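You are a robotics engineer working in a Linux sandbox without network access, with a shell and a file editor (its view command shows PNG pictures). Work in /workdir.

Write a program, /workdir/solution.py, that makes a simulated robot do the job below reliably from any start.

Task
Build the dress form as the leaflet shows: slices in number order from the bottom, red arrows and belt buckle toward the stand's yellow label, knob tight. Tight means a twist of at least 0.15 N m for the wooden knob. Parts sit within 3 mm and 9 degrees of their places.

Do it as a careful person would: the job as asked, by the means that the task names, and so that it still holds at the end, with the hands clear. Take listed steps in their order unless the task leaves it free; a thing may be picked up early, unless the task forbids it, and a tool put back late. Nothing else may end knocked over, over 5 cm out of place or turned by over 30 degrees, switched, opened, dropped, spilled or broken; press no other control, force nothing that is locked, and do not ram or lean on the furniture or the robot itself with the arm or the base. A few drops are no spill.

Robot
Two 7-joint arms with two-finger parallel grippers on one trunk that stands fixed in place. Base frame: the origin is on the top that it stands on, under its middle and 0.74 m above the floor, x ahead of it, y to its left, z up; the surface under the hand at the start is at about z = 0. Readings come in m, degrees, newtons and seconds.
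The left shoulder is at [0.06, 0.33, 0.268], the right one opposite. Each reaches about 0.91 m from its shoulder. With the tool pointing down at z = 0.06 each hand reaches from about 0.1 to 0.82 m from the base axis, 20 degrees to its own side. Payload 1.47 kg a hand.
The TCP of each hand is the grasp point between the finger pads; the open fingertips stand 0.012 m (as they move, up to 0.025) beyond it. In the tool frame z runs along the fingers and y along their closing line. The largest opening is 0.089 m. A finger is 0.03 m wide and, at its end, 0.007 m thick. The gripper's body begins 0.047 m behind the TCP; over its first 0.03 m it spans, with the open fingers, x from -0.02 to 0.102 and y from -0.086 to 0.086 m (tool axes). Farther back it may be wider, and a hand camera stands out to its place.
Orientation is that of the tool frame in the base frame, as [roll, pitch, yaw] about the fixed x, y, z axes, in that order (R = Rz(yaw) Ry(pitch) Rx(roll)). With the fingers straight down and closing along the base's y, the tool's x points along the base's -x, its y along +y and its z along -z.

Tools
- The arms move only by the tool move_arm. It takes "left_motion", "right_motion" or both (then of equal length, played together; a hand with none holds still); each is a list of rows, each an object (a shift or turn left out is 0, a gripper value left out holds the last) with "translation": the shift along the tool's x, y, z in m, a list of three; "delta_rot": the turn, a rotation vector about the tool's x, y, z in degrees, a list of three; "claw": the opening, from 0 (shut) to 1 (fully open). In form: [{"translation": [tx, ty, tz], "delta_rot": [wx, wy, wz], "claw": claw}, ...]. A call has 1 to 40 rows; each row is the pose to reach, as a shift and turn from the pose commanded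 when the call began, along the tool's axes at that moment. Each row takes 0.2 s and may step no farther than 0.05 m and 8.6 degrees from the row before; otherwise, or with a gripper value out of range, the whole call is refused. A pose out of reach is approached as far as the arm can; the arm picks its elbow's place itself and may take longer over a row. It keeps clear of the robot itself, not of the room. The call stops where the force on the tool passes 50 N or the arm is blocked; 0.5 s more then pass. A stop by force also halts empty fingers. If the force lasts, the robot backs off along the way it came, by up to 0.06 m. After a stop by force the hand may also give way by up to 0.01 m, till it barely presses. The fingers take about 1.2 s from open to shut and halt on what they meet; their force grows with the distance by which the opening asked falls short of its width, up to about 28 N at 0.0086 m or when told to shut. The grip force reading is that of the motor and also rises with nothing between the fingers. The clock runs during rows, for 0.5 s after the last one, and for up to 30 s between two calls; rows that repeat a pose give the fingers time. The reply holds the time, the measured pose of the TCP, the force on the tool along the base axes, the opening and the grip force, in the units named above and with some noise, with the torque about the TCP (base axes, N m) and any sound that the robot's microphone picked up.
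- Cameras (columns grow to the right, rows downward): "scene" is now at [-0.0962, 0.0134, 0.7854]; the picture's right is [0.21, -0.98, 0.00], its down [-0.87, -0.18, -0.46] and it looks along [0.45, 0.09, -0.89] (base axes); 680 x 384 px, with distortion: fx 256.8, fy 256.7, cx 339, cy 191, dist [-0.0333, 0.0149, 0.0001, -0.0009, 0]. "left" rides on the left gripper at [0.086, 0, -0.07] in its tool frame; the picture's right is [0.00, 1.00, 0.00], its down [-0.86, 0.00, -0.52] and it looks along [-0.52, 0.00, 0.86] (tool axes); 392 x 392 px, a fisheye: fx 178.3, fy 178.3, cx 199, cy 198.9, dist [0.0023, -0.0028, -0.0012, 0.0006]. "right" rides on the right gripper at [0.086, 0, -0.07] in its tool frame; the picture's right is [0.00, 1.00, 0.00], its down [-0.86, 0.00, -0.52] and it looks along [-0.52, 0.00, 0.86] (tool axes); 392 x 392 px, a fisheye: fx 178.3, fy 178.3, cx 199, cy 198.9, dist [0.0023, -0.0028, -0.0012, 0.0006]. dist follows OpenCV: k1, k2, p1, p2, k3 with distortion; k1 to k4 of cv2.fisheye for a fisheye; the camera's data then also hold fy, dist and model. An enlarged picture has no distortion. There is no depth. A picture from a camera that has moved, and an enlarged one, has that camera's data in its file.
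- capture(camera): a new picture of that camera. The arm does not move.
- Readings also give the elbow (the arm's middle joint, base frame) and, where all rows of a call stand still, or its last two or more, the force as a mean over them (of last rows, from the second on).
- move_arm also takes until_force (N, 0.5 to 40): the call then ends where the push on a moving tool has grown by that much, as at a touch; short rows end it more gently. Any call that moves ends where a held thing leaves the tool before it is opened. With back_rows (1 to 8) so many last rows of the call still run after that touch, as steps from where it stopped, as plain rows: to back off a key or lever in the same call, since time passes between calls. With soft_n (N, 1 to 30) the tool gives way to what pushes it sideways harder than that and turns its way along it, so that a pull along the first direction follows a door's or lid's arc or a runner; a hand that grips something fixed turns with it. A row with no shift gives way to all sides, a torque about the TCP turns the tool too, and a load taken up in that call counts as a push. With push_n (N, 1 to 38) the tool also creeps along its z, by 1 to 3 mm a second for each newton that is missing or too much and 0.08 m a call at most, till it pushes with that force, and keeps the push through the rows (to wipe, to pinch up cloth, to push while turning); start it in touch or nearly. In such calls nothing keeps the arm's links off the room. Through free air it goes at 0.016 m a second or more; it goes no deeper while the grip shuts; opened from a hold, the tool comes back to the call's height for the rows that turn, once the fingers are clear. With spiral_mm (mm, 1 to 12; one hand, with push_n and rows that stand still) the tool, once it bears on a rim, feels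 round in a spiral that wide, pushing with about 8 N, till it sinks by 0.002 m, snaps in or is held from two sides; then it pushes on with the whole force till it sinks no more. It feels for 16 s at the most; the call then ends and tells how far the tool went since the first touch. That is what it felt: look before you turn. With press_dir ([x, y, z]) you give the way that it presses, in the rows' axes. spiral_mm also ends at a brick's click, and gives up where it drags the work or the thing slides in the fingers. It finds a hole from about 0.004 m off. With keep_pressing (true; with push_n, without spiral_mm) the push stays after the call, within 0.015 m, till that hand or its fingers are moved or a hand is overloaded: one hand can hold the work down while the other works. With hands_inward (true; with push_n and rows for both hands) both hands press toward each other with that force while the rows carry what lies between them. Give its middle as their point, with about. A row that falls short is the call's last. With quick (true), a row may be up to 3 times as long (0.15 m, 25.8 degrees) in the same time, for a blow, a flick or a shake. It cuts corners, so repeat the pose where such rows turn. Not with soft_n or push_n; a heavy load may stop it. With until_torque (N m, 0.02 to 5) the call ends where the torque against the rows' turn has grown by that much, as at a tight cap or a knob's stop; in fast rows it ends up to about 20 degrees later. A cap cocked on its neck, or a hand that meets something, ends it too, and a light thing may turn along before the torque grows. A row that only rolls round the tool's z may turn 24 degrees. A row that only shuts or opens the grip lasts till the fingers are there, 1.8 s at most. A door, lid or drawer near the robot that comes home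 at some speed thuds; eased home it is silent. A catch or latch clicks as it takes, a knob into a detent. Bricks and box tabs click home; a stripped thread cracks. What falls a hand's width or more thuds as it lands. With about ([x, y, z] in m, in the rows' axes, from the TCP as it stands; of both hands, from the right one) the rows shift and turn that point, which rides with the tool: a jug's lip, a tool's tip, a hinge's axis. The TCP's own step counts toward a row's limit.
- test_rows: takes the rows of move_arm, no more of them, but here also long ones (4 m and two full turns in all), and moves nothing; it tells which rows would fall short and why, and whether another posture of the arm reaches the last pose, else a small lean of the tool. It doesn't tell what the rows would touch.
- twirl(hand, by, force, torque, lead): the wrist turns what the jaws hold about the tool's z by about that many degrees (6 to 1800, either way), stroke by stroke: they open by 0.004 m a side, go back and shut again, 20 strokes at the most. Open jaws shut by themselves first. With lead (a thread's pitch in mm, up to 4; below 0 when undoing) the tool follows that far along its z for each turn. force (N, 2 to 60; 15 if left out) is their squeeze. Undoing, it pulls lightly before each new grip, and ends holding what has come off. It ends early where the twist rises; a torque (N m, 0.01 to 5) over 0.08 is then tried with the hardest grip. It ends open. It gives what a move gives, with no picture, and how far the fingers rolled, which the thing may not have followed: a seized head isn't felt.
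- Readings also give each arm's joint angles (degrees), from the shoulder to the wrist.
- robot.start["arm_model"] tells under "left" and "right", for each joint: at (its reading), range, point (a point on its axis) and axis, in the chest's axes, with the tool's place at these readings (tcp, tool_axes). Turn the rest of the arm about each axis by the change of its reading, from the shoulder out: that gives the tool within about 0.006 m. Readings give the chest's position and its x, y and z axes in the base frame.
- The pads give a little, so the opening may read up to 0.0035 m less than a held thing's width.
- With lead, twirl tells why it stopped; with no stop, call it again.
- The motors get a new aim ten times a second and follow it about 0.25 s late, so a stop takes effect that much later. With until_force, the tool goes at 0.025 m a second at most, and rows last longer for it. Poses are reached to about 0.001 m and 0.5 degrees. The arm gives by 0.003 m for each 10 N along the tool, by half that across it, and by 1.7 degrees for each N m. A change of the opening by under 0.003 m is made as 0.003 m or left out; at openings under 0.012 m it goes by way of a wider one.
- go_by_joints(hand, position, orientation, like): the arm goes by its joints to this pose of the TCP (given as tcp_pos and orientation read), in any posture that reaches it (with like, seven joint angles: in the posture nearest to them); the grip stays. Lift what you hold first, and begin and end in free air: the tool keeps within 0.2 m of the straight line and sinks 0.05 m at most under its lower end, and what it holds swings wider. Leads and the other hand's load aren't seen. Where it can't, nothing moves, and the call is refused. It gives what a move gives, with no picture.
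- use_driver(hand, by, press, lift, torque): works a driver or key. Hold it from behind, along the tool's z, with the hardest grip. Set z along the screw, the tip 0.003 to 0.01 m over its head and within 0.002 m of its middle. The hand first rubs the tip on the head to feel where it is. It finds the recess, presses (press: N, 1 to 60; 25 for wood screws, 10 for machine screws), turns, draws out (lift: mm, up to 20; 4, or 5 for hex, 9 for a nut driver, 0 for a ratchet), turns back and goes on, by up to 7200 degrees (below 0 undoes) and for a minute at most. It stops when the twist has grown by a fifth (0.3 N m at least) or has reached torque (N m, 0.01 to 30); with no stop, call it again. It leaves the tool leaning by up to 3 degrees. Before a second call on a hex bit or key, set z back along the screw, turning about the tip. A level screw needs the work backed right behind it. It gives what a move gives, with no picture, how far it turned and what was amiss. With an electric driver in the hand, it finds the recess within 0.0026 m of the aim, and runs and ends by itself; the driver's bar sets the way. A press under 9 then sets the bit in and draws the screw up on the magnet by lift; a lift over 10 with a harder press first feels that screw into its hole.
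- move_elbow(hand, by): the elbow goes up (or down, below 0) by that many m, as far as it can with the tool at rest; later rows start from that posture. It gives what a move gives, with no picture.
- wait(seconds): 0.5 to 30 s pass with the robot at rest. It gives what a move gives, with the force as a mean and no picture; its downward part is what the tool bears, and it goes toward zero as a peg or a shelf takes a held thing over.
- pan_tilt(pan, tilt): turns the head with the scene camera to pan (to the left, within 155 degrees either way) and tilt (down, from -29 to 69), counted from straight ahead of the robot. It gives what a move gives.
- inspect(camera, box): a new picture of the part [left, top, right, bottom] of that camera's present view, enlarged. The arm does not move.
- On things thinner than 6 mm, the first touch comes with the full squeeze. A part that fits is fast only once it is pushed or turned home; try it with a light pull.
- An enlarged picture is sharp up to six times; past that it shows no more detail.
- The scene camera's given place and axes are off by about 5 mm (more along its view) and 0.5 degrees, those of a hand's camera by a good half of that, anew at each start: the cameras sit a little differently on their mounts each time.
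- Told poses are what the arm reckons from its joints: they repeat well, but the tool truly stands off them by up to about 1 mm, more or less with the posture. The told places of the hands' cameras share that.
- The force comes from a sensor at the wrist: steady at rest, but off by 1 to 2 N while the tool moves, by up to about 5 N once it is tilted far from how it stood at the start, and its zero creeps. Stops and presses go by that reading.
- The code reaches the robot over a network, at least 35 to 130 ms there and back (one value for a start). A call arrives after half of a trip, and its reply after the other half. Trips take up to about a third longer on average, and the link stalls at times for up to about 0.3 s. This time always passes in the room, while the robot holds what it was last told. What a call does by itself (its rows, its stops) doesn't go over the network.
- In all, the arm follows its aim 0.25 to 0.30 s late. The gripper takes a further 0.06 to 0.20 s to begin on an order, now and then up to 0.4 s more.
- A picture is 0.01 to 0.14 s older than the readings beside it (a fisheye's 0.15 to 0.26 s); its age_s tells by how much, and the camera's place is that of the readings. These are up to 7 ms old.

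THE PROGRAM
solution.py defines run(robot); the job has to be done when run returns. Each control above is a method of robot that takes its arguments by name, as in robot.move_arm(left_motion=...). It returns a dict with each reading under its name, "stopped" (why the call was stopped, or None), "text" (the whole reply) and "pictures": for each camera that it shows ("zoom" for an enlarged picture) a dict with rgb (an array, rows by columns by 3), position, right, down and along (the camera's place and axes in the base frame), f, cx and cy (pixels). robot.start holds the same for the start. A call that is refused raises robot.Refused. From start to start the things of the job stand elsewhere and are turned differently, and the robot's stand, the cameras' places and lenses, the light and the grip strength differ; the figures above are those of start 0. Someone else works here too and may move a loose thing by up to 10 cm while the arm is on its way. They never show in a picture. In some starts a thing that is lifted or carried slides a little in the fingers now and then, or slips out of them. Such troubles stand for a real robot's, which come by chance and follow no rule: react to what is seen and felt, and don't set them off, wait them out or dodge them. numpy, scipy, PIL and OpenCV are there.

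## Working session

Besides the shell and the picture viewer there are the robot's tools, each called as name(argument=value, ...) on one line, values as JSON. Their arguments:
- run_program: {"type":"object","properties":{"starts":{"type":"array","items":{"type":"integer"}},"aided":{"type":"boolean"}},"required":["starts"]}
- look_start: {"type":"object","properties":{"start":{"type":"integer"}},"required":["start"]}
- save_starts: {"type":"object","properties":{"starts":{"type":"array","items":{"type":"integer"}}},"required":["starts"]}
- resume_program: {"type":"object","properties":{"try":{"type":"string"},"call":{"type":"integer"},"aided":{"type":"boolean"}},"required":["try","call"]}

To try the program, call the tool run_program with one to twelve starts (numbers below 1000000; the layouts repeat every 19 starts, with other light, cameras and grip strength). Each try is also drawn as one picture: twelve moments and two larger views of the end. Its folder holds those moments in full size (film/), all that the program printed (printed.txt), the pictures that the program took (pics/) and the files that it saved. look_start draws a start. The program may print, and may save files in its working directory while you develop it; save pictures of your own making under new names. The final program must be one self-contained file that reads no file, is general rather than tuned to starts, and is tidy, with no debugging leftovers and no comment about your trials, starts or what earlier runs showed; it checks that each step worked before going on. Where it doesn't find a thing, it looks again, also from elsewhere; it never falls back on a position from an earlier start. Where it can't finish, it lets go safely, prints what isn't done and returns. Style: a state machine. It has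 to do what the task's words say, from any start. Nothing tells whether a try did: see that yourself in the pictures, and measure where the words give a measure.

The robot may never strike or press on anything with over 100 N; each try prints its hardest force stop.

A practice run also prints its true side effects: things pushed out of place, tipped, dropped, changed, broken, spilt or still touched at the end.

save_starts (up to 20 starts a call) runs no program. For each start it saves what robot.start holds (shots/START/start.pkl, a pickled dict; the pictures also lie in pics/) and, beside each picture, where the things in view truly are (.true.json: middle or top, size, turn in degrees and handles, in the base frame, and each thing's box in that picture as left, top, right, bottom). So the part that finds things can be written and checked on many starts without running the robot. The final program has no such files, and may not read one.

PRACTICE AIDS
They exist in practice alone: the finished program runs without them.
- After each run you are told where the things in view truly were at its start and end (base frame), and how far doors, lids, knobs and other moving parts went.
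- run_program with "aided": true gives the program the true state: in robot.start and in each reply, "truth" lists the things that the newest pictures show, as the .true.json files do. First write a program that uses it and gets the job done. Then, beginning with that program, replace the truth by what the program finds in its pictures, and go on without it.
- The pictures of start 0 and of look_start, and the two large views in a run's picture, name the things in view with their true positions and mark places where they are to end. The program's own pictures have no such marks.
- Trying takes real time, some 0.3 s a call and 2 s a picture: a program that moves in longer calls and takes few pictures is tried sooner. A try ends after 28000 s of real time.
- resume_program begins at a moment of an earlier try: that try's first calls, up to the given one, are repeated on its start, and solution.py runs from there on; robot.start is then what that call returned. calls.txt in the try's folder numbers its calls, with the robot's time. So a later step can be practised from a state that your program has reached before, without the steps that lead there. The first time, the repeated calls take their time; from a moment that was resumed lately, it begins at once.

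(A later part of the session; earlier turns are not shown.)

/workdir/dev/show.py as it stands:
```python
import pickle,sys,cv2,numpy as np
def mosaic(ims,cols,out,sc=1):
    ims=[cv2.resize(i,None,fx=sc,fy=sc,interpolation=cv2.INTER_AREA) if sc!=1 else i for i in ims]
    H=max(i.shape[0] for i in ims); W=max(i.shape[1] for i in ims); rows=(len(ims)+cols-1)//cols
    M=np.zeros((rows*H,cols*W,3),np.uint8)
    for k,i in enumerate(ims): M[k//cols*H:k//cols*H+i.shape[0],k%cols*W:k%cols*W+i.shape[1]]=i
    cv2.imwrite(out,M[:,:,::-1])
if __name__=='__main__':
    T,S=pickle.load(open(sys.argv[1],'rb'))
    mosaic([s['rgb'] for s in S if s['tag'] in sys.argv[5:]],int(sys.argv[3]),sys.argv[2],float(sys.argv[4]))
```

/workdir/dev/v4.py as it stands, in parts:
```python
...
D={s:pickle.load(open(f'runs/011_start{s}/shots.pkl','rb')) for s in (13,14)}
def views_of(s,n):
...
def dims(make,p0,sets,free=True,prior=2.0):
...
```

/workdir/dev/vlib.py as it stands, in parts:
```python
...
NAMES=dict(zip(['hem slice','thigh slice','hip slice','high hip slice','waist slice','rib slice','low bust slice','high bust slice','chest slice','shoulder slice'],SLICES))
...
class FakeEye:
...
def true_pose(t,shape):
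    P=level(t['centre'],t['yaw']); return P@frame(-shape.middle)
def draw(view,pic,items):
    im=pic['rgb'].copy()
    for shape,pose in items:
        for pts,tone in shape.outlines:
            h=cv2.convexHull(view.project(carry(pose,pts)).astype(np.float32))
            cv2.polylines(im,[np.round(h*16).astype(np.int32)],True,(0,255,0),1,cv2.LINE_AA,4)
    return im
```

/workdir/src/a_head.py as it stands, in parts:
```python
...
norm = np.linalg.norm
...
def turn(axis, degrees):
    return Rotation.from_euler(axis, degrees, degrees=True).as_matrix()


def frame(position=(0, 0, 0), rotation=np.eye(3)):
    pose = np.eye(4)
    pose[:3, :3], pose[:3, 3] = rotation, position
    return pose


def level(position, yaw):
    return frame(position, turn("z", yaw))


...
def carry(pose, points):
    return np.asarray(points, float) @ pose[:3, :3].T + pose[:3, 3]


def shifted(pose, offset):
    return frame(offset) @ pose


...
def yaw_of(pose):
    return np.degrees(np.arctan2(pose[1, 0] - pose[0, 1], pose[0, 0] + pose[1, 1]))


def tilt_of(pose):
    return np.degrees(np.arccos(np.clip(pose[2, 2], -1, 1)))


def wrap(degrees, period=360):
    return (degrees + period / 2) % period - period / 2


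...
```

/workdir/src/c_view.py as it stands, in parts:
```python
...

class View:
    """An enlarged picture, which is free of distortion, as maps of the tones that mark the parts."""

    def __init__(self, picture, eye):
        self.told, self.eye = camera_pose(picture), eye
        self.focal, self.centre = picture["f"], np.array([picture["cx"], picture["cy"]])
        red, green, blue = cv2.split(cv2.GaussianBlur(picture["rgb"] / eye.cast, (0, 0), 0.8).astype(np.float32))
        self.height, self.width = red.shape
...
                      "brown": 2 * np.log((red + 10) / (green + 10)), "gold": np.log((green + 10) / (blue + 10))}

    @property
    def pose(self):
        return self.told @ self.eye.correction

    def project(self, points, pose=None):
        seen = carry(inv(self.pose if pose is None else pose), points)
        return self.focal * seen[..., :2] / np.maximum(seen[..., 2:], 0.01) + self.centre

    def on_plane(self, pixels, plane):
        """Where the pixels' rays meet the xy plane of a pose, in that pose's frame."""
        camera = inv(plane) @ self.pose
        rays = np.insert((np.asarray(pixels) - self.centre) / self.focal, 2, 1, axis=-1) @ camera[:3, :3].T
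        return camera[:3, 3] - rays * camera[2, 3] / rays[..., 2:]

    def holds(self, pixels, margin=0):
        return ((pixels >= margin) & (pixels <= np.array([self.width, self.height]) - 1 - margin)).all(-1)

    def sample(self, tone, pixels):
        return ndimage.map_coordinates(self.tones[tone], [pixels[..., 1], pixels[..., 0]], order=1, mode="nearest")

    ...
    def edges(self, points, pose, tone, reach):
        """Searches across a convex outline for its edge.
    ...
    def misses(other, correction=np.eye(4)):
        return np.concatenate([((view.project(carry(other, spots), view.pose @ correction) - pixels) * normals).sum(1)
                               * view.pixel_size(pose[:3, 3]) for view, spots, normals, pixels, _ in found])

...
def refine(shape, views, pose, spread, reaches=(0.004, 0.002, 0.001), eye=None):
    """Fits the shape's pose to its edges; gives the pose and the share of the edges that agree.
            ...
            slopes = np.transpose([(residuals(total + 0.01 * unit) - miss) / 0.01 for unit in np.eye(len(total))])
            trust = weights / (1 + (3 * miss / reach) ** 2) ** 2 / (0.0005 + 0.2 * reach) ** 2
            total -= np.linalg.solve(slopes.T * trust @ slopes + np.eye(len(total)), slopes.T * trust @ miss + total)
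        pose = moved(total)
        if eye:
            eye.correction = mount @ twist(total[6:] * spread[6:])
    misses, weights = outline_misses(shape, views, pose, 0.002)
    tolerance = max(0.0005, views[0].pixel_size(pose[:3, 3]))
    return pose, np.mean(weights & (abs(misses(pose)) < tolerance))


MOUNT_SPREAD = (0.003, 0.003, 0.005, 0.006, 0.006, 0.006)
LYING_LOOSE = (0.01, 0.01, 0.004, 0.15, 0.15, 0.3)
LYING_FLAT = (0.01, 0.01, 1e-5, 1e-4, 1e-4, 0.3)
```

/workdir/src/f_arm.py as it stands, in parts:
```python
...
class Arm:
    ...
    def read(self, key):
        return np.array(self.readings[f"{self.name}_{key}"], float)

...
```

View /workdir/view/a.png

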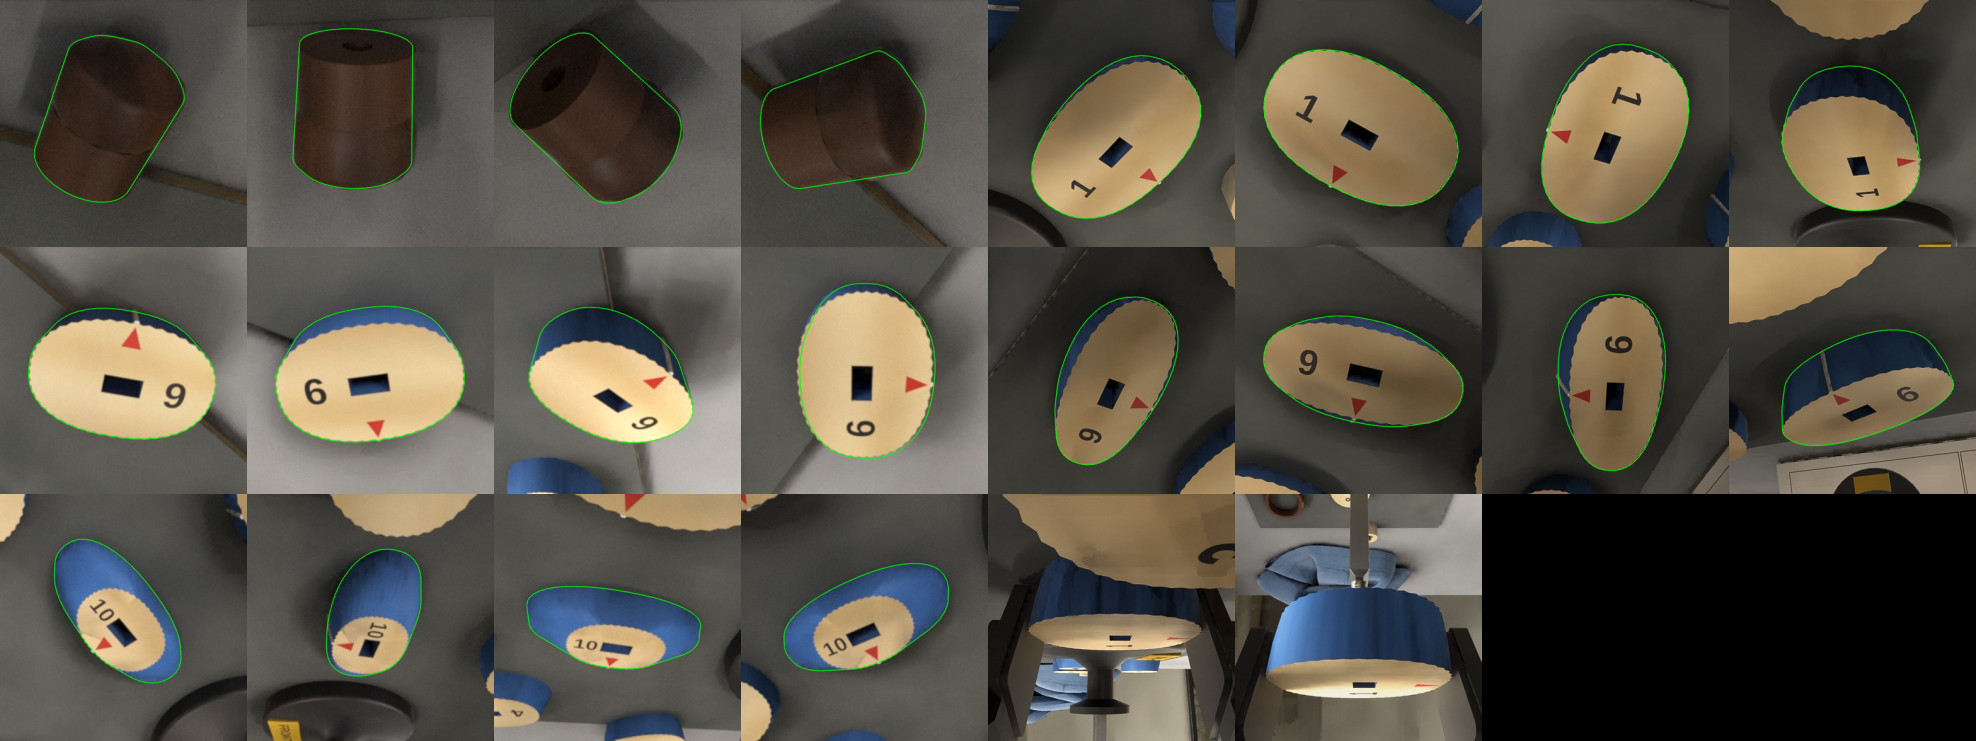

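```bash
cd /workdir && cat > src/b_shapes.py <<'E'
# ---------------------------------------------------------------------------------- the parts

SLICE_HEIGHT = 0.018
BOARD_HEIGHT = 0.006
POST_HEIGHT = 0.263
POST_RADIUS = 0.007


def oval(half_length, front, back, z, power=2.3):
    """A superellipse round the hole that reaches `front` toward -y and `back` toward +y."""
    around = np.linspace(0, 2 * np.pi, 48, endpoint=False)
    x, y = (np.sign(v) * abs(v) ** (2 / power) for v in (np.cos(around), np.sin(around)))
    return np.column_stack([half_length * x, (back + front) / 2 * y + (back - front) / 2, np.full(48, z)])


def circle(radius, z):
    return oval(radius, radius, radius, z, 2)


def oblong(half_length, half_width, z, y=0.0):
    return np.array([(i * half_length, y + j * half_width, z) for i in (-1, 1) for j in (-1, 1)])


@dataclass(eq=False)
class Shape:
    """`outlines` are convex sets of points, each with the tone that is stronger inside than outside.

    `seat` is the height of the part's place above the stand's foot, and `symmetry` the smallest
    turn about its axis that leaves it the same.
    """
    name: str
    body: np.ndarray
    outlines: list
    seat: float = 0.0
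    symmetry: int = 360
    number: int = 0

    @property
    def middle(self):
        return (self.body.min(0) + self.body.max(0)) / 2

    @property
    def size(self):
        return np.ptp(self.body, axis=0)


# Half length, front and back of each slice's top; most slices begin as the one under them ends.
TOPS = {1: (0.0438, 0.0263, 0.0303), 2: (0.0428, 0.0253, 0.0313), 3: (0.0388, 0.0238, 0.0278),
        4: (0.0328, 0.0233, 0.0233), 5: (0.0285, 0.0195, 0.0195), 6: (0.0343, 0.0253, 0.0233),
        7: (0.0383, 0.0328, 0.0248), 8: (0.0408, 0.0278, 0.0238), 9: (0.0448, 0.0203, 0.0203),
        10: (0.0238, 0.0173, 0.0173)}
BOTTOMS = {**{number + 1: top for number, top in TOPS.items()},
           1: (0.0413, 0.0253, 0.0273), 5: TOPS[5], 6: (0.0318, 0.0225, 0.0225)}


def block(name, top, others, seat, **more):
    """A wooden part with a slot for the post."""
    slot = oblong(0.00725, 0.00375, top[0, 2])
    return Shape(name, np.vstack([top, *others]), [(top, "wood"), (slot, "dark")], seat, **more)


def ring(name, outer, wall, height, tone, seat, power=2.3, **more):
    top, inner = oval(*outer, height, power), oval(*np.subtract(outer, wall), height, power)
    body = np.vstack([top, oval(*outer, 0, power)])
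    return Shape(name, body, [(body, tone), (top, "wood"), (inner, "hollow")], seat, **more)


def plain(name, faces, tone, **more):
    return Shape(name, np.vstack(faces), [(np.vstack(faces), tone)], **more)


SLICES = [block(f"slice {number}", oval(*top, SLICE_HEIGHT), [oval(*BOTTOMS[number], 0)],
                0.032 + SLICE_HEIGHT * number, number=number) for number, top in TOPS.items()]
BELT = ring("belt", (0.0336, 0.0246, 0.0246), 0.004, 0.012, "brown", SLICES[4].seat)
NECK = block("neck", oval(0.0125, 0.012, 0.012, 0.02), [oval(0.0125, 0.012, 0.012, 0)], 0.23, symmetry=180)
CHOKER = ring("choker", (0.0174,) * 3, 0.0035, 0.009, "gold", NECK.seat, power=2, symmetry=0)
KNOB = plain("knob", [circle(0.012, 0), circle(0.0131, 0.017), circle(0.0133, 0.0255), circle(0.0116, 0.0275),
                      circle(0.004, 0.031)], "brown", seat=0.25, symmetry=0)
ORDER = [*SLICES[:5], BELT, *SLICES[5:], NECK, CHOKER, KNOB]

LABEL = plain("stand", [oblong(0.0237, 0.0114, 0.0156, -0.0405)], "gold")
BOARD = plain("board", [oblong(0.35, 0.14, BOARD_HEIGHT)], "dark")
LEAFLET = plain("leaflet", [oblong(0.21, 0, 0), oblong(0.21, 0, 0.265, 0.153)], "light")


E
python - <<'E'
s=open('/workdir/src/c_view.py').read()
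a=s.index('        self.tones ='); b=s.index('    @property\n    def pose')
s=s[:a]+'''        self.tones = {"wood": (red - blue) / 100, "hollow": (blue - red) / 100,
                      "light": (red + green) / 300, "dark": -(red + green) / 300,
                      "brown": 2 * np.log((red + 10) / (green + 10)), "gold": np.log((green + 10) / (blue + 10))}

'''+s[b:]
open('/workdir/src/c_view.py','w').write(s)
E
cat > src/d_find.py <<'E'
# ---------------------------------------------------------------------------------- finding things

def glyph(number):
    """The number as it is printed on a slice, in pixels of 0.5 mm."""
    sheet = np.zeros((200, 300), np.uint8)
    cv2.putText(sheet, str(number), (30, 150), cv2.FONT_HERSHEY_SIMPLEX, 5, 255, 18 if number < 10 else 20)
    x, y, width, height = cv2.boundingRect(sheet)
    size = {1: (10, 23), 10: (22, 15)}.get(number, (16, 23))
    small = cv2.resize(sheet[y:y + height, x:x + width], size, interpolation=cv2.INTER_AREA)
    pads = [((whole - part) // 2, (whole - part + 1) // 2) for whole, part in zip((27, 24), small.shape)]
    return cv2.GaussianBlur(np.pad(small, pads).astype(np.float32), (0, 0), 1)


GLYPHS = {number: glyph(number) for number in TOPS}


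def number_match(view, shape, pose):
    """How well the print beside the slot matches the slice's number, up to 1."""
    x, y = np.meshgrid(np.arange(-14.5, 15) * 0.0005, np.arange(16, -17, -1) * 0.0005)
    spots = np.dstack([x - shape.outlines[0][0][:, 0].max() / 2 - 0.003, y, np.full(x.shape, SLICE_HEIGHT)])
    patch = view.sample("dark", view.project(carry(pose, spots)))
    patch[spots[..., 0] > -0.0085] = np.percentile(patch, 25)
    return cv2.matchTemplate(patch, GLYPHS[shape.number], cv2.TM_CCOEFF_NORMED).max()


def buckle_gold(views, pose):
    """How golden the belt is where its buckle should be."""
    spots = carry(pose, [(x, -y, z) for x in (-0.003, 0, 0.003) for y in (0.0255, 0.0265) for z in (0.004, 0.007, 0.01)])
    return max(np.percentile(view.sample("gold", view.project(spots)), 80) for view in views)


def patches(view, mask, z):
    """For each patch of the mask: its outline, and the middle, size and yaw of its box at height z."""
    mask = cv2.morphologyEx(mask.astype(np.uint8), cv2.MORPH_OPEN, np.ones((2, 2), np.uint8))
    mask = cv2.morphologyEx(mask, cv2.MORPH_CLOSE, np.ones((3, 3), np.uint8))
    for contour in cv2.findContours(mask, cv2.RETR_EXTERNAL, cv2.CHAIN_APPROX_NONE)[0]:
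        hull = cv2.convexHull(contour)[:, 0]
        if len(hull) < 4 or not view.holds(hull, 1).all():
            continue
        points = view.on_plane(hull, frame((0, 0, z)))[:, :2]
        moments = cv2.moments(1000 * points.astype(np.float32))
        if 200 < moments["m00"] < 8000:
            yaw = np.degrees(np.arctan2(2 * moments["mu11"], moments["mu20"] - moments["mu02"])) / 2
            middle = np.array([moments["m10"], moments["m01"]]) / moments["m00"] / 1000
            yield contour, middle, np.ptp(points @ turn("z", yaw)[:2, :2], axis=0), yaw


def resting(shape, middle, yaw, roll=0):
    """The pose of a part that lies about there, upright or rolled onto its side."""
    height = 0.004 + shape.size[1 if roll % 180 else 2] / 2
    return level((*middle, height), yaw) @ frame(rotation=turn("x", roll)) @ frame(-shape.middle)


def guesses(view):
    """For each patch of a part's colour, the shapes and rough poses that might explain it."""
    wood, brown, gold = (view.tones[tone] for tone in ("wood", "brown", "gold"))
    red = (brown > 1.1) & (wood > 0.3)
    tan = (brown / 2 + gold > 0.27) & (brown < 0.7) & (gold < 0.75) & (wood > 0.22)
    for contour, middle, (length, width), yaw in patches(view, tan | red, 0.022):
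        inside = cv2.fillConvexPoly(np.zeros(red.shape, np.uint8), cv2.convexHull(contour), 1) > 0
        rows, columns = np.nonzero(red & inside)
        if len(rows) >= 4 and 0.04 < length < 0.11:
            arrow = view.on_plane((np.median(columns), np.median(rows)), frame((0, 0, 0.022)))[:2] - middle
            facing = np.degrees(np.arctan2(arrow[1], arrow[0])) + 90
            yield [(shape, resting(shape, middle, facing)) for shape in SLICES
                   if 0.75 < 2 * TOPS[shape.number][0] / length < 1.3]
        elif len(rows) < 4 and length < 0.055 and width > 0.017:
            rows, columns = np.nonzero(inside & (wood > 0.8 * np.percentile(wood[inside], 90)))
            top = view.on_plane((columns.mean(), rows.mean()), frame((0, 0, 0.023)))[:2]
            yield [(NECK, resting(NECK, top, heading)) for heading in range(0, 180, 45)]
    for _, middle, (length, width), yaw in patches(view, (gold > 0.6) & (brown < 0.8), 0.012):
        if 0.028 < length < 0.06:
            yield [(CHOKER, resting(CHOKER, middle, 0))] + [
                (LABEL, level((*middle, BOARD_HEIGHT), heading) @ frame(LABEL.middle * (0, -1, 0)))
                for heading in (yaw, yaw + 180) if width < 0.03]
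    for _, middle, (length, width), yaw in patches(view, (brown > 0.42) & (gold < 0.55) & (wood < 0.7), 0.014):
        if 0.055 < length < 0.095 and width > 0.035:
            yield [(BELT, resting(BELT, middle, yaw + heading)) for heading in (0, -25, 25)]
        elif 0.02 < length < 0.06 and width > 0.018:
            yield knob_guesses(middle)


def knob_guesses(middle):
    return [(KNOB, resting(KNOB, middle, 0))] + [(KNOB, resting(KNOB, middle, yaw, 85)) for yaw in range(0, 360, 45)]


@dataclass
class Sighting:
    shape: Shape
    pose: np.ndarray
    score: float

    @property
    def place(self):
        return carry(self.pose, self.shape.middle)


def fit(shape, views, pose):
    """The sighting of a part that rests near this pose. A slice scores by its number too."""
    spread = {KNOB: (0.005, 0.005, 0.005, 0.05, 0.3, 0.05), LABEL: LYING_FLAT}.get(shape, LYING_LOOSE)
    pose, score = refine(shape, views, pose, spread, (0.007, 0.004, 0.002, 0.001))
    if shape.number:
        score = min(1, score / 0.8) * max(number_match(view, shape, pose) for view in views)
    if shape is BELT:
        pose = max((pose, pose @ level((0, 0, 0), 180)), key=lambda way: buckle_gold(views, way))
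    if shape is LABEL:
        score -= 0.3 * (view_of_base(views[0], pose) > 0)
    return Sighting(shape, pose, score)


def view_of_base(view, pose):
    return view.sample("light", view.project(carry(pose, circle(0.045, 0.015)))).mean() - view.sample(
        "light", view.project(carry(pose @ frame((0, -0.081, 0)), circle(0.045, 0.015)))).mean()


def find_parts(view):
    sightings = [max((fit(shape, [view], pose) for shape, pose in options), key=lambda sighting: sighting.score)
                 for options in guesses(view) if options]
    return [sighting for sighting in sightings if sighting.score > 0.0]


def find_sheet(view, shape, xs, ys):
    """The pose of a large oblong that faces the robot, by the contrast along its edges."""
    (corners, tone), = shape.outlines
    corners = np.unique(corners, axis=0)[[0, 1, 3, 2]]
    edge = np.vstack([np.linspace(a, b, 20, endpoint=False) for a, b in zip(corners, np.roll(corners, -1, 0))])
    rim = 0.012 * (edge - shape.middle) / shape.size.max() * 2
    places = np.array([(x, y, 0) for x in xs for y in ys])
    inner, outer = (view.sample(tone, view.project(places[:, None] + (edge + side * rim) @ turn("z", -90).T))
                    for side in (-1, 1))
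    best = places[np.clip(inner - outer, -0.1, 0.1).sum(1).argmax()]
    return refine(shape, [view], level(best, -90), (0.01, 0.01, 1e-5, 1e-4, 1e-4, 0.03), (0.015, 0.008))[0]


E
cat > dev/v5.py <<'E'
from vlib import *
import time
C=pickle.load(open('dev/corr.pkl','rb'))
for s in (13,14):
    T,S=pickle.load(open(f'runs/011_start{s}/shots.pkl','rb'))
    t0=time.time(); seen={}
    for p in S:
        if p['tag'] in('whole','post'): continue
        e=FakeEye(s,p['cam']); e.correction=C.get((s,p['cam']),np.eye(4)); v=View(p,e)
        f=find_parts(v); ok=False
        for g in f:
            n=[n for n in NAMES if NAMES[n] is g.shape]; t=T[n[0]] if n else T['dress form stand']
            d=(g.place if n else g.pose[:3,3]+[0,0,0.132])-t['centre']
            seen.setdefault(g.shape.name,[]).append(f"{p['cam'][0]}{g.score:.2f}/{norm(d)*1000:.0f}mm/{wrap(yaw_of(g.pose)-t['yaw'],g.shape.symmetry or 1e-9):.0f}/t{tilt_of(g.pose)-t.get('tilt',0):.0f}")
            ok|=bool(n) and n[0]==p['tag']
        if p['tag'] in NAMES and not ok: print('MISS',s,p['tag'])
    print(s,time.time()-t0)
    for k in sorted(seen): print('  ',k,*seen[k])
E
python dev/v5.py; grep leaflet view/truth.txt | cut -c1-110
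```

```text
MISS 13 high bust slice
MISS 13 high hip slice
MISS 13 high hip slice
MISS 13 high hip slice
13 7.640372037887573
   belt s0.56/5mm/-3/t-1 l0.97/1mm/0/t1
   choker s0.96/4mm/-0/t2 r0.96/1mm/-0/t1 r1.00/0mm/0/t3 r0.96/1mm/-0/t1 r0.97/1mm/-0/t0
   knob s0.53/3mm/-0/t-57 s0.38/276mm/0/t-0 s0.39/276mm/-0/t-0 r0.83/2mm/-0/t-0 r0.86/2mm/-0/t-0 r0.82/2mm/0/t-0 r0.68/1mm/-0/t-1
   neck s0.47/344mm/-79/t4 s0.99/4mm/-1/t2 s0.33/711mm/4/t6 s0.24/666mm/-75/t4 s0.55/570mm/-77/t4 s0.51/570mm/-75/t3 s0.37/318mm/52/t18 s0.93/4mm/-0/t1 s0.37/319mm/65/t17 l1.00/1mm/0/t0 l1.00/1mm/-0/t0 l0.19/208mm/71/t1 r0.14/395mm/-81/t1 r0.37/703mm/3/t5 r0.34/705mm/-80/t9 r0.22/706mm/9/t11 r0.19/705mm/-25/t3 r0.27/669mm/70/t6 r0.22/669mm/51/t1 r0.23/666mm/-43/t1 r0.27/661mm/-40/t6 r0.47/653mm/60/t9 r0.48/347mm/-90/t28
   slice 1 s0.85/3mm/-1/t2 l0.10/499mm/-38/t6 r0.84/1mm/-0/t0 r0.84/1mm/-0/t0 r0.83/1mm/-0/t1 r0.85/1mm/0/t0
   slice 10 s0.86/4mm/-1/t1 s0.87/4mm/-1/t1 l0.82/1mm/1/t0 l0.85/2mm/0/t1 l0.82/1mm/-0/t0 r0.02/182mm/-23/t1
   slice 2 s0.94/4mm/1/t1 l0.92/1mm/-0/t0 l0.92/1mm/0/t0 l0.93/1mm/0/t0 l0.93/1mm/-0/t0
   slice 3 s0.79/4mm/-0/t2 r0.01/242mm/-72/t5 r0.77/1mm/-0/t1 r0.75/1mm/0/t1 r0.74/1mm/-0/t0 r0.78/1mm/-0/t0
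   slice 4 s0.86/3mm/-0/t3 r0.05/11mm/50/t3
   slice 5 s0.90/3mm/-2/t4 s0.90/3mm/-2/t4 r0.00/139mm/49/t5 r0.88/1mm/-1/t0 r0.87/1mm/-1/t1 r0.90/1mm/-0/t0 r0.91/1mm/-0/t0
   slice 6 s0.91/3mm/-0/t2 s0.91/4mm/0/t2
   slice 7 s0.97/3mm/-0/t1 r0.96/1mm/-0/t0 r0.95/1mm/-0/t0 r0.96/1mm/-0/t0 r0.95/1mm/0/t0
   slice 8 s0.93/4mm/-0/t0 l0.91/1mm/-0/t0 l0.91/1mm/-0/t0 l0.91/1mm/-0/t0
   slice 9 s0.92/5mm/-1/t2 r0.93/0mm/0/t0 r0.93/1mm/-0/t1 r0.92/0mm/-0/t0 r0.92/1mm/0/t0
   stand s0.61/0mm/3/t0 r0.32/22mm/-1/t0
MISS 14 neck block
14 7.46394944190979
   belt s0.87/7mm/2/t2 l0.96/1mm/-0/t1 l0.98/1mm/0/t0 l0.94/1mm/0/t0 l0.95/1mm/-0/t0
   choker s0.96/8mm/-0/t2 l0.33/53mm/-0/t10 r0.93/0mm/0/t0 r0.92/1mm/0/t2 r0.80/1mm/0/t0 r0.98/2mm/0/t0
   knob s0.75/6mm/0/t13 s0.82/6mm/0/t16 r0.83/4mm/-0/t1
   neck s0.32/601mm/-26/t2 s0.30/759mm/-84/t11 s0.41/352mm/11/t1 s0.21/231mm/-84/t9 l0.99/1mm/-0/t0 l1.00/2mm/-1/t0 l1.00/1mm/0/t0 l0.60/640mm/-72/t16 l0.45/338mm/19/t14 r0.36/600mm/-80/t5 r0.48/767mm/-72/t17 r0.22/754mm/-42/t1 r0.22/752mm/49/t1 r0.30/747mm/-72/t3 r0.32/743mm/-33/t14 r0.68/722mm/-76/t2 r0.57/352mm/-1/t28
   slice 1 s0.85/7mm/-3/t5 s0.09/268mm/47/t4 s0.09/354mm/55/t4 r0.82/2mm/-0/t0 r0.81/2mm/-0/t0 r0.82/2mm/-0/t0 r0.81/2mm/0/t0
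   slice 10 s0.05/146mm/-0/t3 s0.86/5mm/2/t3 l0.84/1mm/1/t0 l0.79/1mm/1/t0 l0.85/1mm/1/t0 l0.85/1mm/0/t0
   slice 2 s0.07/6mm/73/t3 l0.92/1mm/0/t0 l0.93/1mm/0/t0 l0.93/1mm/1/t0 l0.93/1mm/0/t0
   slice 3 s0.79/9mm/-3/t4 r0.75/2mm/-0/t0 r0.75/1mm/-0/t0 r0.77/2mm/-0/t0 r0.77/2mm/0/t0
   slice 4 l0.83/1mm/0/t0 l0.81/0mm/0/t0 l0.87/2mm/2/t1
   slice 5 s0.10/370mm/68/t10 l0.15/477mm/-152/t8 r0.88/1mm/-0/t0 r0.88/1mm/-1/t0 r0.90/1mm/-0/t0 r0.89/1mm/-1/t0
   slice 6 l0.93/1mm/0/t0 l0.93/1mm/1/t0 l0.91/0mm/1/t0 l0.93/1mm/0/t0
   slice 7 s0.96/10mm/-1/t3 r0.94/1mm/-0/t0 r0.95/1mm/-0/t0 r0.95/1mm/-0/t0 r0.94/1mm/-0/t0
   slice 8 l0.92/1mm/0/t0 l0.90/1mm/0/t0 l0.88/1mm/1/t0 l0.92/1mm/0/t0
   slice 9 s0.92/10mm/-3/t5 r0.93/1mm/-0/t0 r0.93/1mm/-0/t1 r0.92/1mm/-0/t1 r0.93/1mm/-0/t0
   stand s0.50/6mm/-3/t0 l0.36/16mm/1/t0 r0.32/23mm/-1/t0
   dress form leaflet [0.551, 0.08, 0.133] [0.42, 0.193, 0.265] -91.0 0 [0.0, 0.265]
   dress form leaflet [0.6, -0.043, 0.133] [0.42, 0.193, 0.265] -90.0 0 [0.0, 0.265]
   dress form leaflet [0.61, 0.033, 0.133] [0.42, 0.193, 0.265] -87.0 0 [0.0, 0.265]
   dress form leaflet [0.609, 0.011, 0.133] [0.42, 0.193, 0.265] -90.0 0 [0.0, 0.265]
   dress form leaflet [0.568, 0.055, 0.133] [0.42, 0.193, 0.265] -89.0 0 [0.0, 0.265]
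   dress form leaflet [0.546, -0.005, 0.133] [0.42, 0.193, 0.265] -90.0 0 [0.0, 0.265]
   dress form leaflet [0.569, -0.097, 0.133] [0.42, 0.193, 0.265] -92.0 0 [0.0, 0.265]
   dress form leaflet [0.565, 0.007, 0.133] [0.42, 0.193, 0.265] -87.0 0 [0.0, 0.265]
   dress form leaflet [0.554, 0.023, 0.133] [0.42, 0.193, 0.265] -92.0 0 [0.0, 0.265]
   dress form leaflet [0.566, 0.039, 0.133] [0.42, 0.193, 0.265] -90.0 0 [0.0, 0.265]
   dress form leaflet [0.602, -0.04, 0.133] [0.42, 0.193, 0.265] -92.0 0 [0.0, 0.265]
   dress form leaflet [0.616, -0.172, 0.133] [0.42, 0.193, 0.265] -90.0 0 [0.0, 0.265]
   dress form leaflet [0.611, 0.071, 0.133] [0.42, 0.193, 0.265] -90.0 0 [0.0, 0.265]
```

```bash
cd /workdir && cat > dev/v6.py <<'E'
from vlib import *
C=pickle.load(open('dev/corr.pkl','rb'))
PO=pickle.load(open('dev/poses.pkl','rb'))
for s in (13,14):
    T,S=pickle.load(open(f'runs/011_start{s}/shots.pkl','rb'))
    for p in S:
        if p['tag'] in('whole','post','foot'): continue
        e=FakeEye(s,p['cam']); e.correction=C.get((s,p['cam']),np.eye(4)); v=View(p,e)
        im=p['rgb'].reshape(-1,3).astype(float); g=im[(np.ptp(im,axis=1)<0.2*im.max(1))&(im.min(1)>30)&(im.max(1)<235)]
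        bg=np.median(np.log(g[:,:2]/g[:,1:]),0)
        out=[]
        for n,sh in NAMES.items():
            if not sh.number or (p['tag'] not in(n,'tile')): continue
            px=v.project(carry(PO[s,n] if (s,n) in PO else true_pose(T[n],sh),[(0.014,0.006,0.018),(0.014,-0.006,0.018),(0,0.011,0.018)]))
            if v.holds(px).all():
                out.append((sh.number,p['rgb'][int(px[0,1]),int(px[0,0])].tolist(),round(float(v.sample('brown',px).mean()/2),2),round(float(v.sample('gold',px).mean()),2)))
        if p['tag']=='tile' or (out and np.random.rand()<0.25) or p['tag']=='high hip slice': print(s,p['cam'],'cast',np.log(e.cast[:2]/e.cast[1:]).round(2),'bg',bg.round(2),*out[:3])
E
python dev/v6.py
```

```text
13 scene cast [0.05 0.07] bg [0.04 0.05] (5, [192, 163, 121], 0.11, 0.23)
13 scene cast [0.05 0.07] bg [0.03 0.05] (4, [204, 177, 135], 0.09, 0.19) (5, [189, 161, 119], 0.11, 0.23) (6, [206, 181, 137], 0.1, 0.21)
13 scene cast [0.05 0.07] bg [0.03 0.05] (6, [156, 134, 99], 0.1, 0.23)
13 scene cast [0.05 0.07] bg [0.05 0.07] (1, [174, 148, 109], 0.12, 0.26) (3, [169, 139, 94], 0.14, 0.3) (7, [158, 132, 91], 0.13, 0.29)
13 scene cast [0.05 0.07] bg [0.04 0.09] (1, [174, 148, 108], 0.12, 0.25) (2, [177, 148, 103], 0.12, 0.25) (9, [158, 131, 88], 0.13, 0.29)
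13 scene cast [0.05 0.07] bg [0.03 0.05] (2, [176, 147, 103], 0.12, 0.25) (8, [182, 158, 120], 0.09, 0.2) (10, [179, 150, 109], 0.11, 0.23)
13 left cast [0.06 0.09] bg [0.04 0.09] (10, [181, 147, 104], 0.12, 0.25)
13 left cast [0.06 0.09] bg [0.04 0.03] (8, [188, 159, 119], 0.1, 0.2)
13 left cast [0.06 0.09] bg [0.05 0.08] (2, [164, 132, 91], 0.13, 0.25)
13 right cast [0.05 0.08] bg [0.02 0.05] (4, [190, 166, 124], 0.08, 0.18)
13 right cast [0.05 0.08] bg [0.02 0.06] (4, [192, 166, 127], 0.08, 0.17)
13 right cast [0.05 0.08] bg [0.02 0.06] (4, [190, 165, 127], 0.09, 0.17)
13 right cast [0.05 0.08] bg [0.02 0.05] (4, [207, 182, 139], 0.08, 0.17)
13 right cast [0.05 0.08] bg [0.02 0.08] (5, [172, 151, 109], 0.1, 0.22)
13 right cast [0.05 0.08] bg [0.02 0.07] (5, [183, 158, 116], 0.11, 0.23)
13 right cast [0.05 0.08] bg [0.02 0.08] (9, [111, 88, 58], 0.14, 0.26)
14 scene cast [0.09 0.09] bg [0.07 0.07] (5, [174, 143, 100], 0.11, 0.25)
14 scene cast [0.09 0.09] bg [0.06 0.05] (4, [255, 230, 177], 0.01, 0.16) (5, [222, 183, 134], 0.1, 0.22) (6, [254, 235, 183], 0.01, 0.17)
14 scene cast [0.09 0.09] bg [0.06 0.06] (4, [211, 177, 133], 0.08, 0.19) (6, [214, 181, 137], 0.09, 0.2)
14 scene cast [0.09 0.09] bg [0.07 0.08] (1, [119, 93, 63], 0.11, 0.22) (3, [32, 22, 16], 0.14, 0.23) (5, [220, 181, 132], 0.11, 0.22)
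14 scene cast [0.09 0.09] bg [0.06 0.1 ] (1, [66, 48, 27], 0.11, 0.22) (2, [200, 167, 123], 0.09, 0.18) (4, [255, 232, 180], 0.01, 0.16)
14 scene cast [0.09 0.09] bg [0.05 0.08] (2, [198, 165, 122], 0.09, 0.18) (4, [254, 231, 177], 0.01, 0.16) (8, [250, 216, 165], 0.06, 0.17)
14 left cast [0.05 0.07] bg [0.02 0.05] (6, [248, 216, 164], 0.1, 0.21)
14 left cast [0.05 0.07] bg [0.02 0.05] (4, [233, 205, 155], 0.08, 0.2)
14 left cast [0.05 0.07] bg [0.01 0.06] (4, [218, 189, 142], 0.09, 0.2)
14 left cast [0.05 0.07] bg [0.01 0.05] (8, [196, 168, 128], 0.1, 0.2)
14 left cast [0.05 0.07] bg [0.03 0.07] (2, [146, 122, 84], 0.13, 0.25)
14 right cast [0.05 0.09] bg [0.03 0.09] (5, [206, 175, 126], 0.12, 0.24)
14 right cast [0.05 0.09] bg [0.02 0.09] (1, [161, 135, 98], 0.12, 0.23)
14 right cast [0.05 0.09] bg [0.03 0.1 ] (1, [144, 120, 85], 0.13, 0.24)
14 right cast [0.05 0.09] bg [0.03 0.1 ] (1, [160, 134, 95], 0.13, 0.25)
14 right cast [0.05 0.09] bg [0.03 0.1 ] (1, [177, 150, 106], 0.12, 0.26)
14 right cast [0.05 0.09] bg [0.03 0.09] (9, [111, 91, 63], 0.12, 0.23)
```

```bash
cd /workdir && python - <<'E'
s=open('src/c_view.py').read()
s=s.replace('''{"wood": (red - blue) / 100, "hollow": (blue - red) / 100,''','''{"wood": (red + green - 2 * blue) / 200, "hollow": (2 * blue - red - green) / 200,''')
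s=s.replace('''    return pose, np.mean(weights & (abs(misses(pose)) < tolerance))
''','''    return pose, np.mean(weights & (abs(misses(pose)) < tolerance))
''')
a=s.index('MOUNT_SPREAD = ('); consts=s[a:].strip()+'\n'; s=s[:a]
s=s.replace('pictures\n\nclass View','pictures\n\n'+consts+'\n\nclass View')
open('src/c_view.py','w').write(s)
s=open('src/b_shapes.py').read()
s=s.replace('''LABEL = plain("stand", [oblong(0.0237, 0.0114, 0.0156, -0.0405)], "gold")''','''LABEL = oblong(0.0237, 0.0114, 0.0156, -0.0405)
FOOT = np.vstack([circle(0.06, 0), circle(0.06, 0.011)])
STAND = Shape("stand", FOOT, [(LABEL, "gold"), (FOOT, "dark")])''')
open('src/b_shapes.py','w').write(s)
s=open('src/d_find.py').read()
s=s.replace('''    red = (brown > 1.1) & (wood > 0.3)
    tan = (brown / 2 + gold > 0.27) & (brown < 0.7) & (gold < 0.75) & (wood > 0.22)''','''    red = (brown > 1.0) & (wood > 0.15)
    tan = (gold > 0.1) & (gold < 0.55) & (brown > -0.25) & (wood > 0.16)''')
s=s.replace('''(gold > 0.6) & (brown < 0.8), 0.012)''','''(gold > 0.55) & (brown < 0.8), 0.014)''')
s=s.replace('''            yield [(CHOKER, resting(CHOKER, middle, 0))] + [
                (LABEL, level((*middle, BOARD_HEIGHT), heading) @ frame(LABEL.middle * (0, -1, 0)))
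                for heading in (yaw, yaw + 180) if width < 0.03]''','''            yield [(CHOKER, resting(CHOKER, middle, 0))] + [
                (STAND, level((*middle, BOARD_HEIGHT), heading) @ frame(LABEL.mean(0) * (0, -1, 0)))
                for heading in (yaw, yaw + 180) if width < 0.03]''')
s=s.replace("LABEL: LYING_FLAT","STAND: LYING_FLAT")
a=s.index('    if shape is LABEL:'); b=s.index('def find_parts')
s=s[:a]+'    return Sighting(shape, pose, score)\n\n\n'+s[b:]
s=s.replace('sighting.score > 0.0]','sighting.score > 0.3]')
open('src/d_find.py','w').write(s)
E
cat > dev/v7.py <<'E'
from v4 import *
st=[]
for s in (13,14):
    for v in views_of(s,'foot'):
        t=D[s][0]['dress form stand']; st.append(([v],level((t['centre'][0],t['centre'][1]+(0.0009 if v.eye.name=='right' else -0.0006),0.006),-90)))
sh,ps=dims(lambda p:Shape('s',FOOT,[(np.vstack([circle(p[0],0),circle(p[1],p[2])]),'dark')]),[60,60,11],st,free=False,prior=5)
ims=[]
for (v,),P in st:
    g=fit(STAND,[v],shifted(P,(0.004,-0.004,0))); print(v.eye.name,(1000*(g.pose-P)[:3,3]).round(1),yaw_of(g.pose),g.score); ims.append(draw(v,v.pic,[(STAND,g.pose)]))
for s in (13,14):
    p=[p for p in D[s][1] if p['tag']=='tile'][4]; v=View(p,FakeEye(s,'scene')); ims.append(draw(v,p,[(g.shape,g.pose) for g in find_parts(v)]))
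mosaic(ims,3,'view/a.png',0.9)
E
python dev/v7.py; python dev/v5.py | cut -c1-260
```

```text
[59.83 58.19 13.14] mad 0.32 
right [-0.5  0.2  0. ] -89.29638476184576 0.59
left [ 0.4  1.3 -0. ] -91.32816765535267 0.63
right [0.2 0.8 0. ] -89.90746890164995 0.57
13 7.094331502914429
   belt s0.56/5mm/-4/t-1 l0.97/1mm/0/t1
   choker s0.94/4mm/-0/t2 r0.96/1mm/0/t1 r1.00/0mm/-0/t3 r0.96/1mm/0/t1 r0.98/1mm/0/t0
   knob s0.53/3mm/-0/t-57 s0.38/276mm/0/t-0 s0.39/276mm/-0/t-0 r0.83/2mm/-0/t-0 r0.86/2mm/-0/t-0 r0.82/2mm/0/t-0 r0.68/1mm/-0/t-1
   neck s1.00/4mm/-1/t2 s0.55/570mm/-76/t4 s0.46/355mm/-79/t5 s0.49/569mm/-74/t3 s0.38/318mm/55/t19 s0.95/4mm/-0/t2 s0.35/319mm/61/t17 l1.00/0mm/0/t0 l1.00/1mm/0/t0 l0.42/145mm/-29/t16 r0.53/210mm/-83/t11
   slice 1 s0.85/3mm/-1/t1 r0.84/1mm/-0/t0 r0.84/1mm/-0/t0 r0.82/1mm/-0/t1 r0.85/1mm/0/t1
   slice 10 s0.86/4mm/-1/t1 s0.87/4mm/-1/t1 l0.82/1mm/1/t0 l0.85/2mm/0/t1 l0.82/1mm/-0/t0
   slice 2 s0.94/5mm/0/t1 l0.92/1mm/-0/t0 l0.92/1mm/0/t0 l0.93/1mm/0/t0 l0.93/2mm/-0/t0
   slice 3 s0.80/4mm/-0/t1 r0.77/1mm/-0/t0 r0.75/1mm/0/t1 r0.74/1mm/-0/t0 r0.78/1mm/-0/t0
   slice 4 s0.86/3mm/0/t2 r0.80/1mm/-0/t0 r0.81/1mm/-0/t1 r0.84/1mm/-0/t0 r0.80/1mm/-1/t0
   slice 5 s0.90/3mm/-2/t3 s0.90/3mm/-2/t4 r0.88/1mm/-1/t0 r0.87/1mm/-1/t1 r0.90/1mm/-0/t0 r0.91/1mm/-0/t0
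   slice 6 s0.91/3mm/-0/t2 s0.91/4mm/0/t2
   slice 7 s0.97/3mm/-0/t1 r0.96/1mm/-0/t0 r0.95/1mm/-0/t1 r0.96/1mm/-0/t0 r0.95/1mm/0/t0
   slice 8 s0.93/4mm/-0/t1 l0.91/1mm/-0/t0 l0.91/1mm/-0/t0 l0.92/1mm/-0/t0 l0.92/1mm/-0/t1
   slice 9 s0.92/5mm/-1/t1 r0.93/0mm/0/t0 r0.93/1mm/-0/t1 r0.92/0mm/-0/t0 r0.93/0mm/0/t0
   stand s0.42/3mm/-1/t0 r0.43/3mm/-0/t0
MISS 14 rib slice
14 7.4924798011779785
   belt s0.73/7mm/2/t3 l0.96/1mm/-0/t1 l0.98/1mm/0/t1 l0.94/1mm/0/t0 l0.93/2mm/-0/t0
   choker s0.96/8mm/-0/t2 l0.33/60mm/-0/t9 r0.92/0mm/0/t0 r0.96/1mm/-0/t3 r0.80/1mm/0/t0 r0.98/2mm/0/t0
   knob s0.75/6mm/0/t13 s0.82/6mm/0/t16 r0.83/4mm/-0/t1
   neck s0.32/601mm/-26/t2 s0.39/759mm/11/t21 s0.46/348mm/8/t9 s0.94/4mm/1/t4 l0.99/1mm/-2/t0 l1.00/2mm/-1/t0 l1.00/1mm/-1/t0 l1.00/1mm/-2/t0 r0.38/599mm/9/t4 r0.49/767mm/-72/t17 r0.67/723mm/-76/t3 r0.57/217mm/54/t13
   slice 1 s0.85/7mm/-3/t5 r0.82/2mm/-0/t0 r0.81/2mm/-0/t0 r0.82/2mm/-0/t0 r0.81/2mm/0/t0
   slice 10 s0.86/5mm/2/t2 s0.86/5mm/2/t2 l0.84/1mm/1/t0 l0.79/1mm/1/t0 l0.86/2mm/1/t0 l0.85/1mm/0/t0
   slice 2 s0.90/7mm/4/t4 l0.92/1mm/0/t0 l0.93/1mm/0/t0 l0.93/1mm/1/t0 l0.93/1mm/0/t0
   slice 3 s0.79/9mm/-3/t4 r0.75/2mm/-0/t0 r0.75/1mm/-0/t0 r0.77/2mm/-0/t0 r0.77/2mm/0/t0
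   slice 4 s0.86/3mm/4/t7 s0.87/4mm/3/t5 s0.85/3mm/3/t5 l0.83/1mm/0/t0 l0.81/0mm/0/t0
   slice 5 r0.88/1mm/-0/t0 r0.88/1mm/-1/t0 r0.91/1mm/-0/t0 r0.89/1mm/-1/t0
   slice 6 s0.94/4mm/0/t4 l0.93/1mm/1/t0 l0.92/0mm/1/t0 l0.93/1mm/0/t0
   slice 7 s0.96/10mm/-1/t3 r0.94/1mm/-0/t0 r0.95/1mm/-0/t0 r0.95/1mm/-0/t0 r0.94/1mm/-0/t0
   slice 8 s0.90/4mm/3/t4 l0.92/1mm/0/t0 l0.90/1mm/0/t0 l0.88/1mm/1/t0 l0.92/1mm/0/t0
   slice 9 s0.92/10mm/-3/t5 r0.93/1mm/-0/t0 r0.93/1mm/-0/t1 r0.92/1mm/-0/t1 r0.93/1mm/-0/t0
   stand s0.48/4mm/1/t0
```

View /workdir/view/a.png

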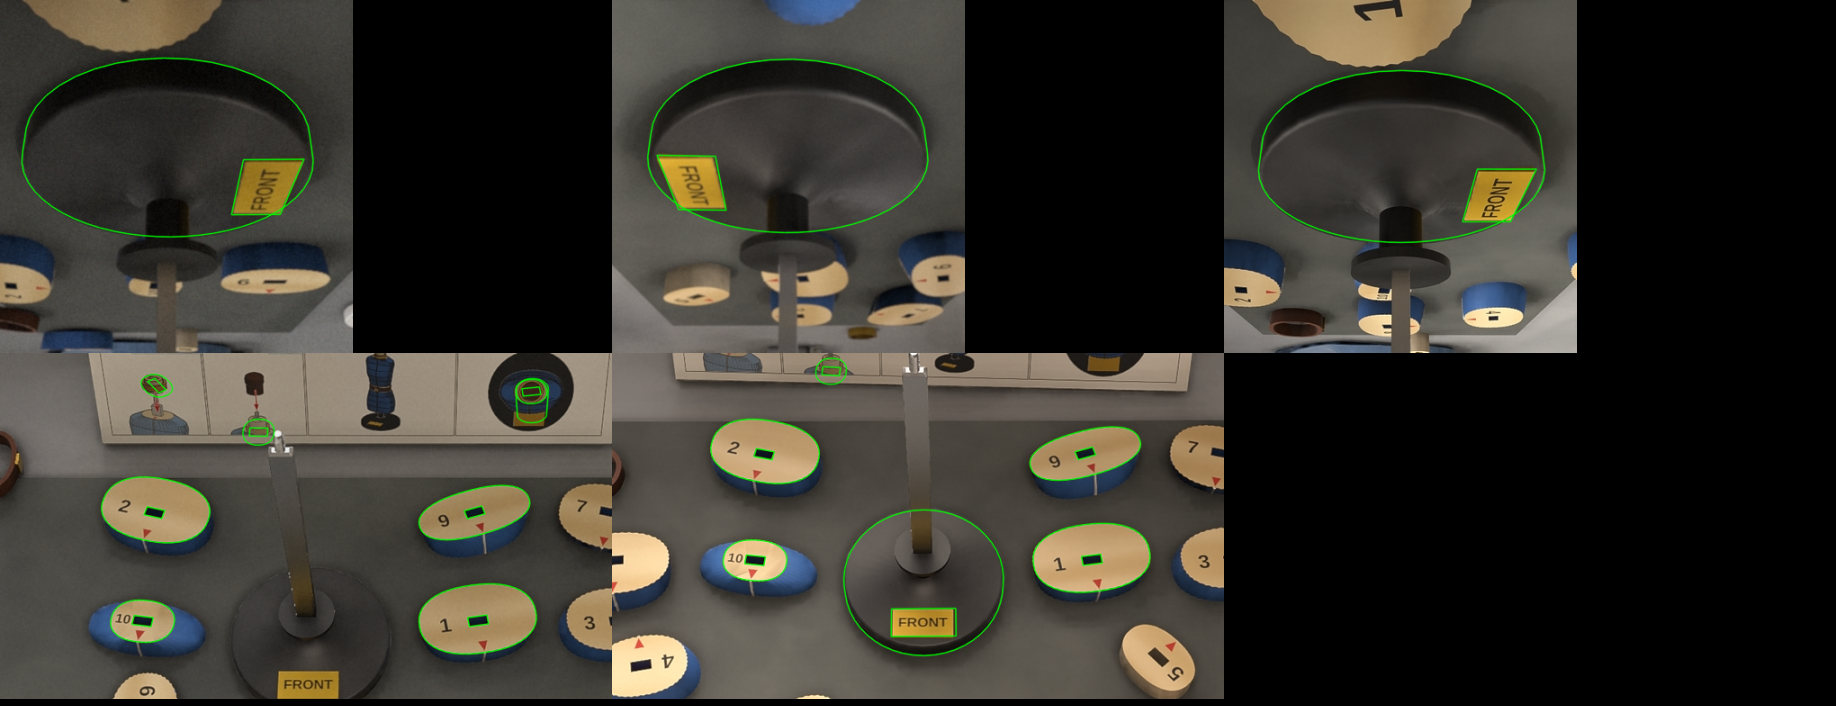

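```bash
cd /workdir && cat > dev/v8.py <<'E'
from v4 import *
def mk(p): return plain('stud',[circle(p[0],p[1]),circle(p[0],p[2]),circle(p[3],p[4])],'light')
STUD=mk([0.0029,0.250,0.262,0.002,0.263])
ims=[]; st=[]
for s in (13,14):
    t=D[s][0]['dress form stand']; P=level((*t['centre'][:2],0.006),-90)
    vs=views_of(s,'post')
    for v in vs:
        r,g,b=cv2.split(cv2.GaussianBlur(v.pic['rgb']/v.eye.cast,(0,0),0.8).astype(np.float32))
        v.tones['light']=np.minimum(r,b)/150
    for h in('left','right'):
        w=[v for v in vs if v.eye.name==h]
        for sub in [w]+[[v] for v in w]:
            Q,q=refine(STUD,sub,shifted(P,(0.0015,-0.0015,0)),(0.003,0.003,0.001,1e-4,1e-4,1e-4),(0.003,0.002,0.001))
            print(s,h,len(sub),(1000*(Q-P)[:3,3]).round(1),round(q,2))
            if sub is w: ims+=[draw(v,v.pic,[(STUD,Q)]) for v in w]; st.append((w,Q))
mosaic(ims,8,'view/a.png',0.6)
E
python dev/v8.py
```

```text
13 left 4 [ 1.  -1.7 -1.1] 0.34
13 left 1 [ 1.3 -0.  -0.4] 0.54
13 left 1 [ 0.8 -2.4  0. ] 0.29
13 left 1 [ 2.3 -1.2 -0.1] 0.36
13 left 1 [ 1.  -1.2 -0.2] 0.5
13 right 4 [ 0.9 -1.5 -0.2] 0.28
13 right 1 [ 0.9 -1.5 -0.2] 0.42
13 right 1 [ 0.7 -2.3  0.1] 0.29
13 right 1 [ 2.  -0.8  0.1] 0.36
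13 right 1 [ 0.9 -2.3 -0.5] 0.46
14 left 4 [ 1.  -1.3 -0.3] 0.27
14 left 1 [ 1.4 -1.2 -0.1] 0.28
14 left 1 [ 0.7 -0.8 -0.1] 0.19
14 left 1 [ 1.8 -1.  -0. ] 0.28
14 left 1 [ 1.1 -0.9 -0.4] 0.43
14 right 4 [ 1.2 -1.5  0.3] 0.2
14 right 1 [ 1.2 -0.8  0.1] 0.43
14 right 1 [ 0.7 -2.1  0. ] 0.21
14 right 1 [ 2.4 -1.6 -0.1] 0.15
14 right 1 [ 1.7 -1.9 -0.2] 0.44
```

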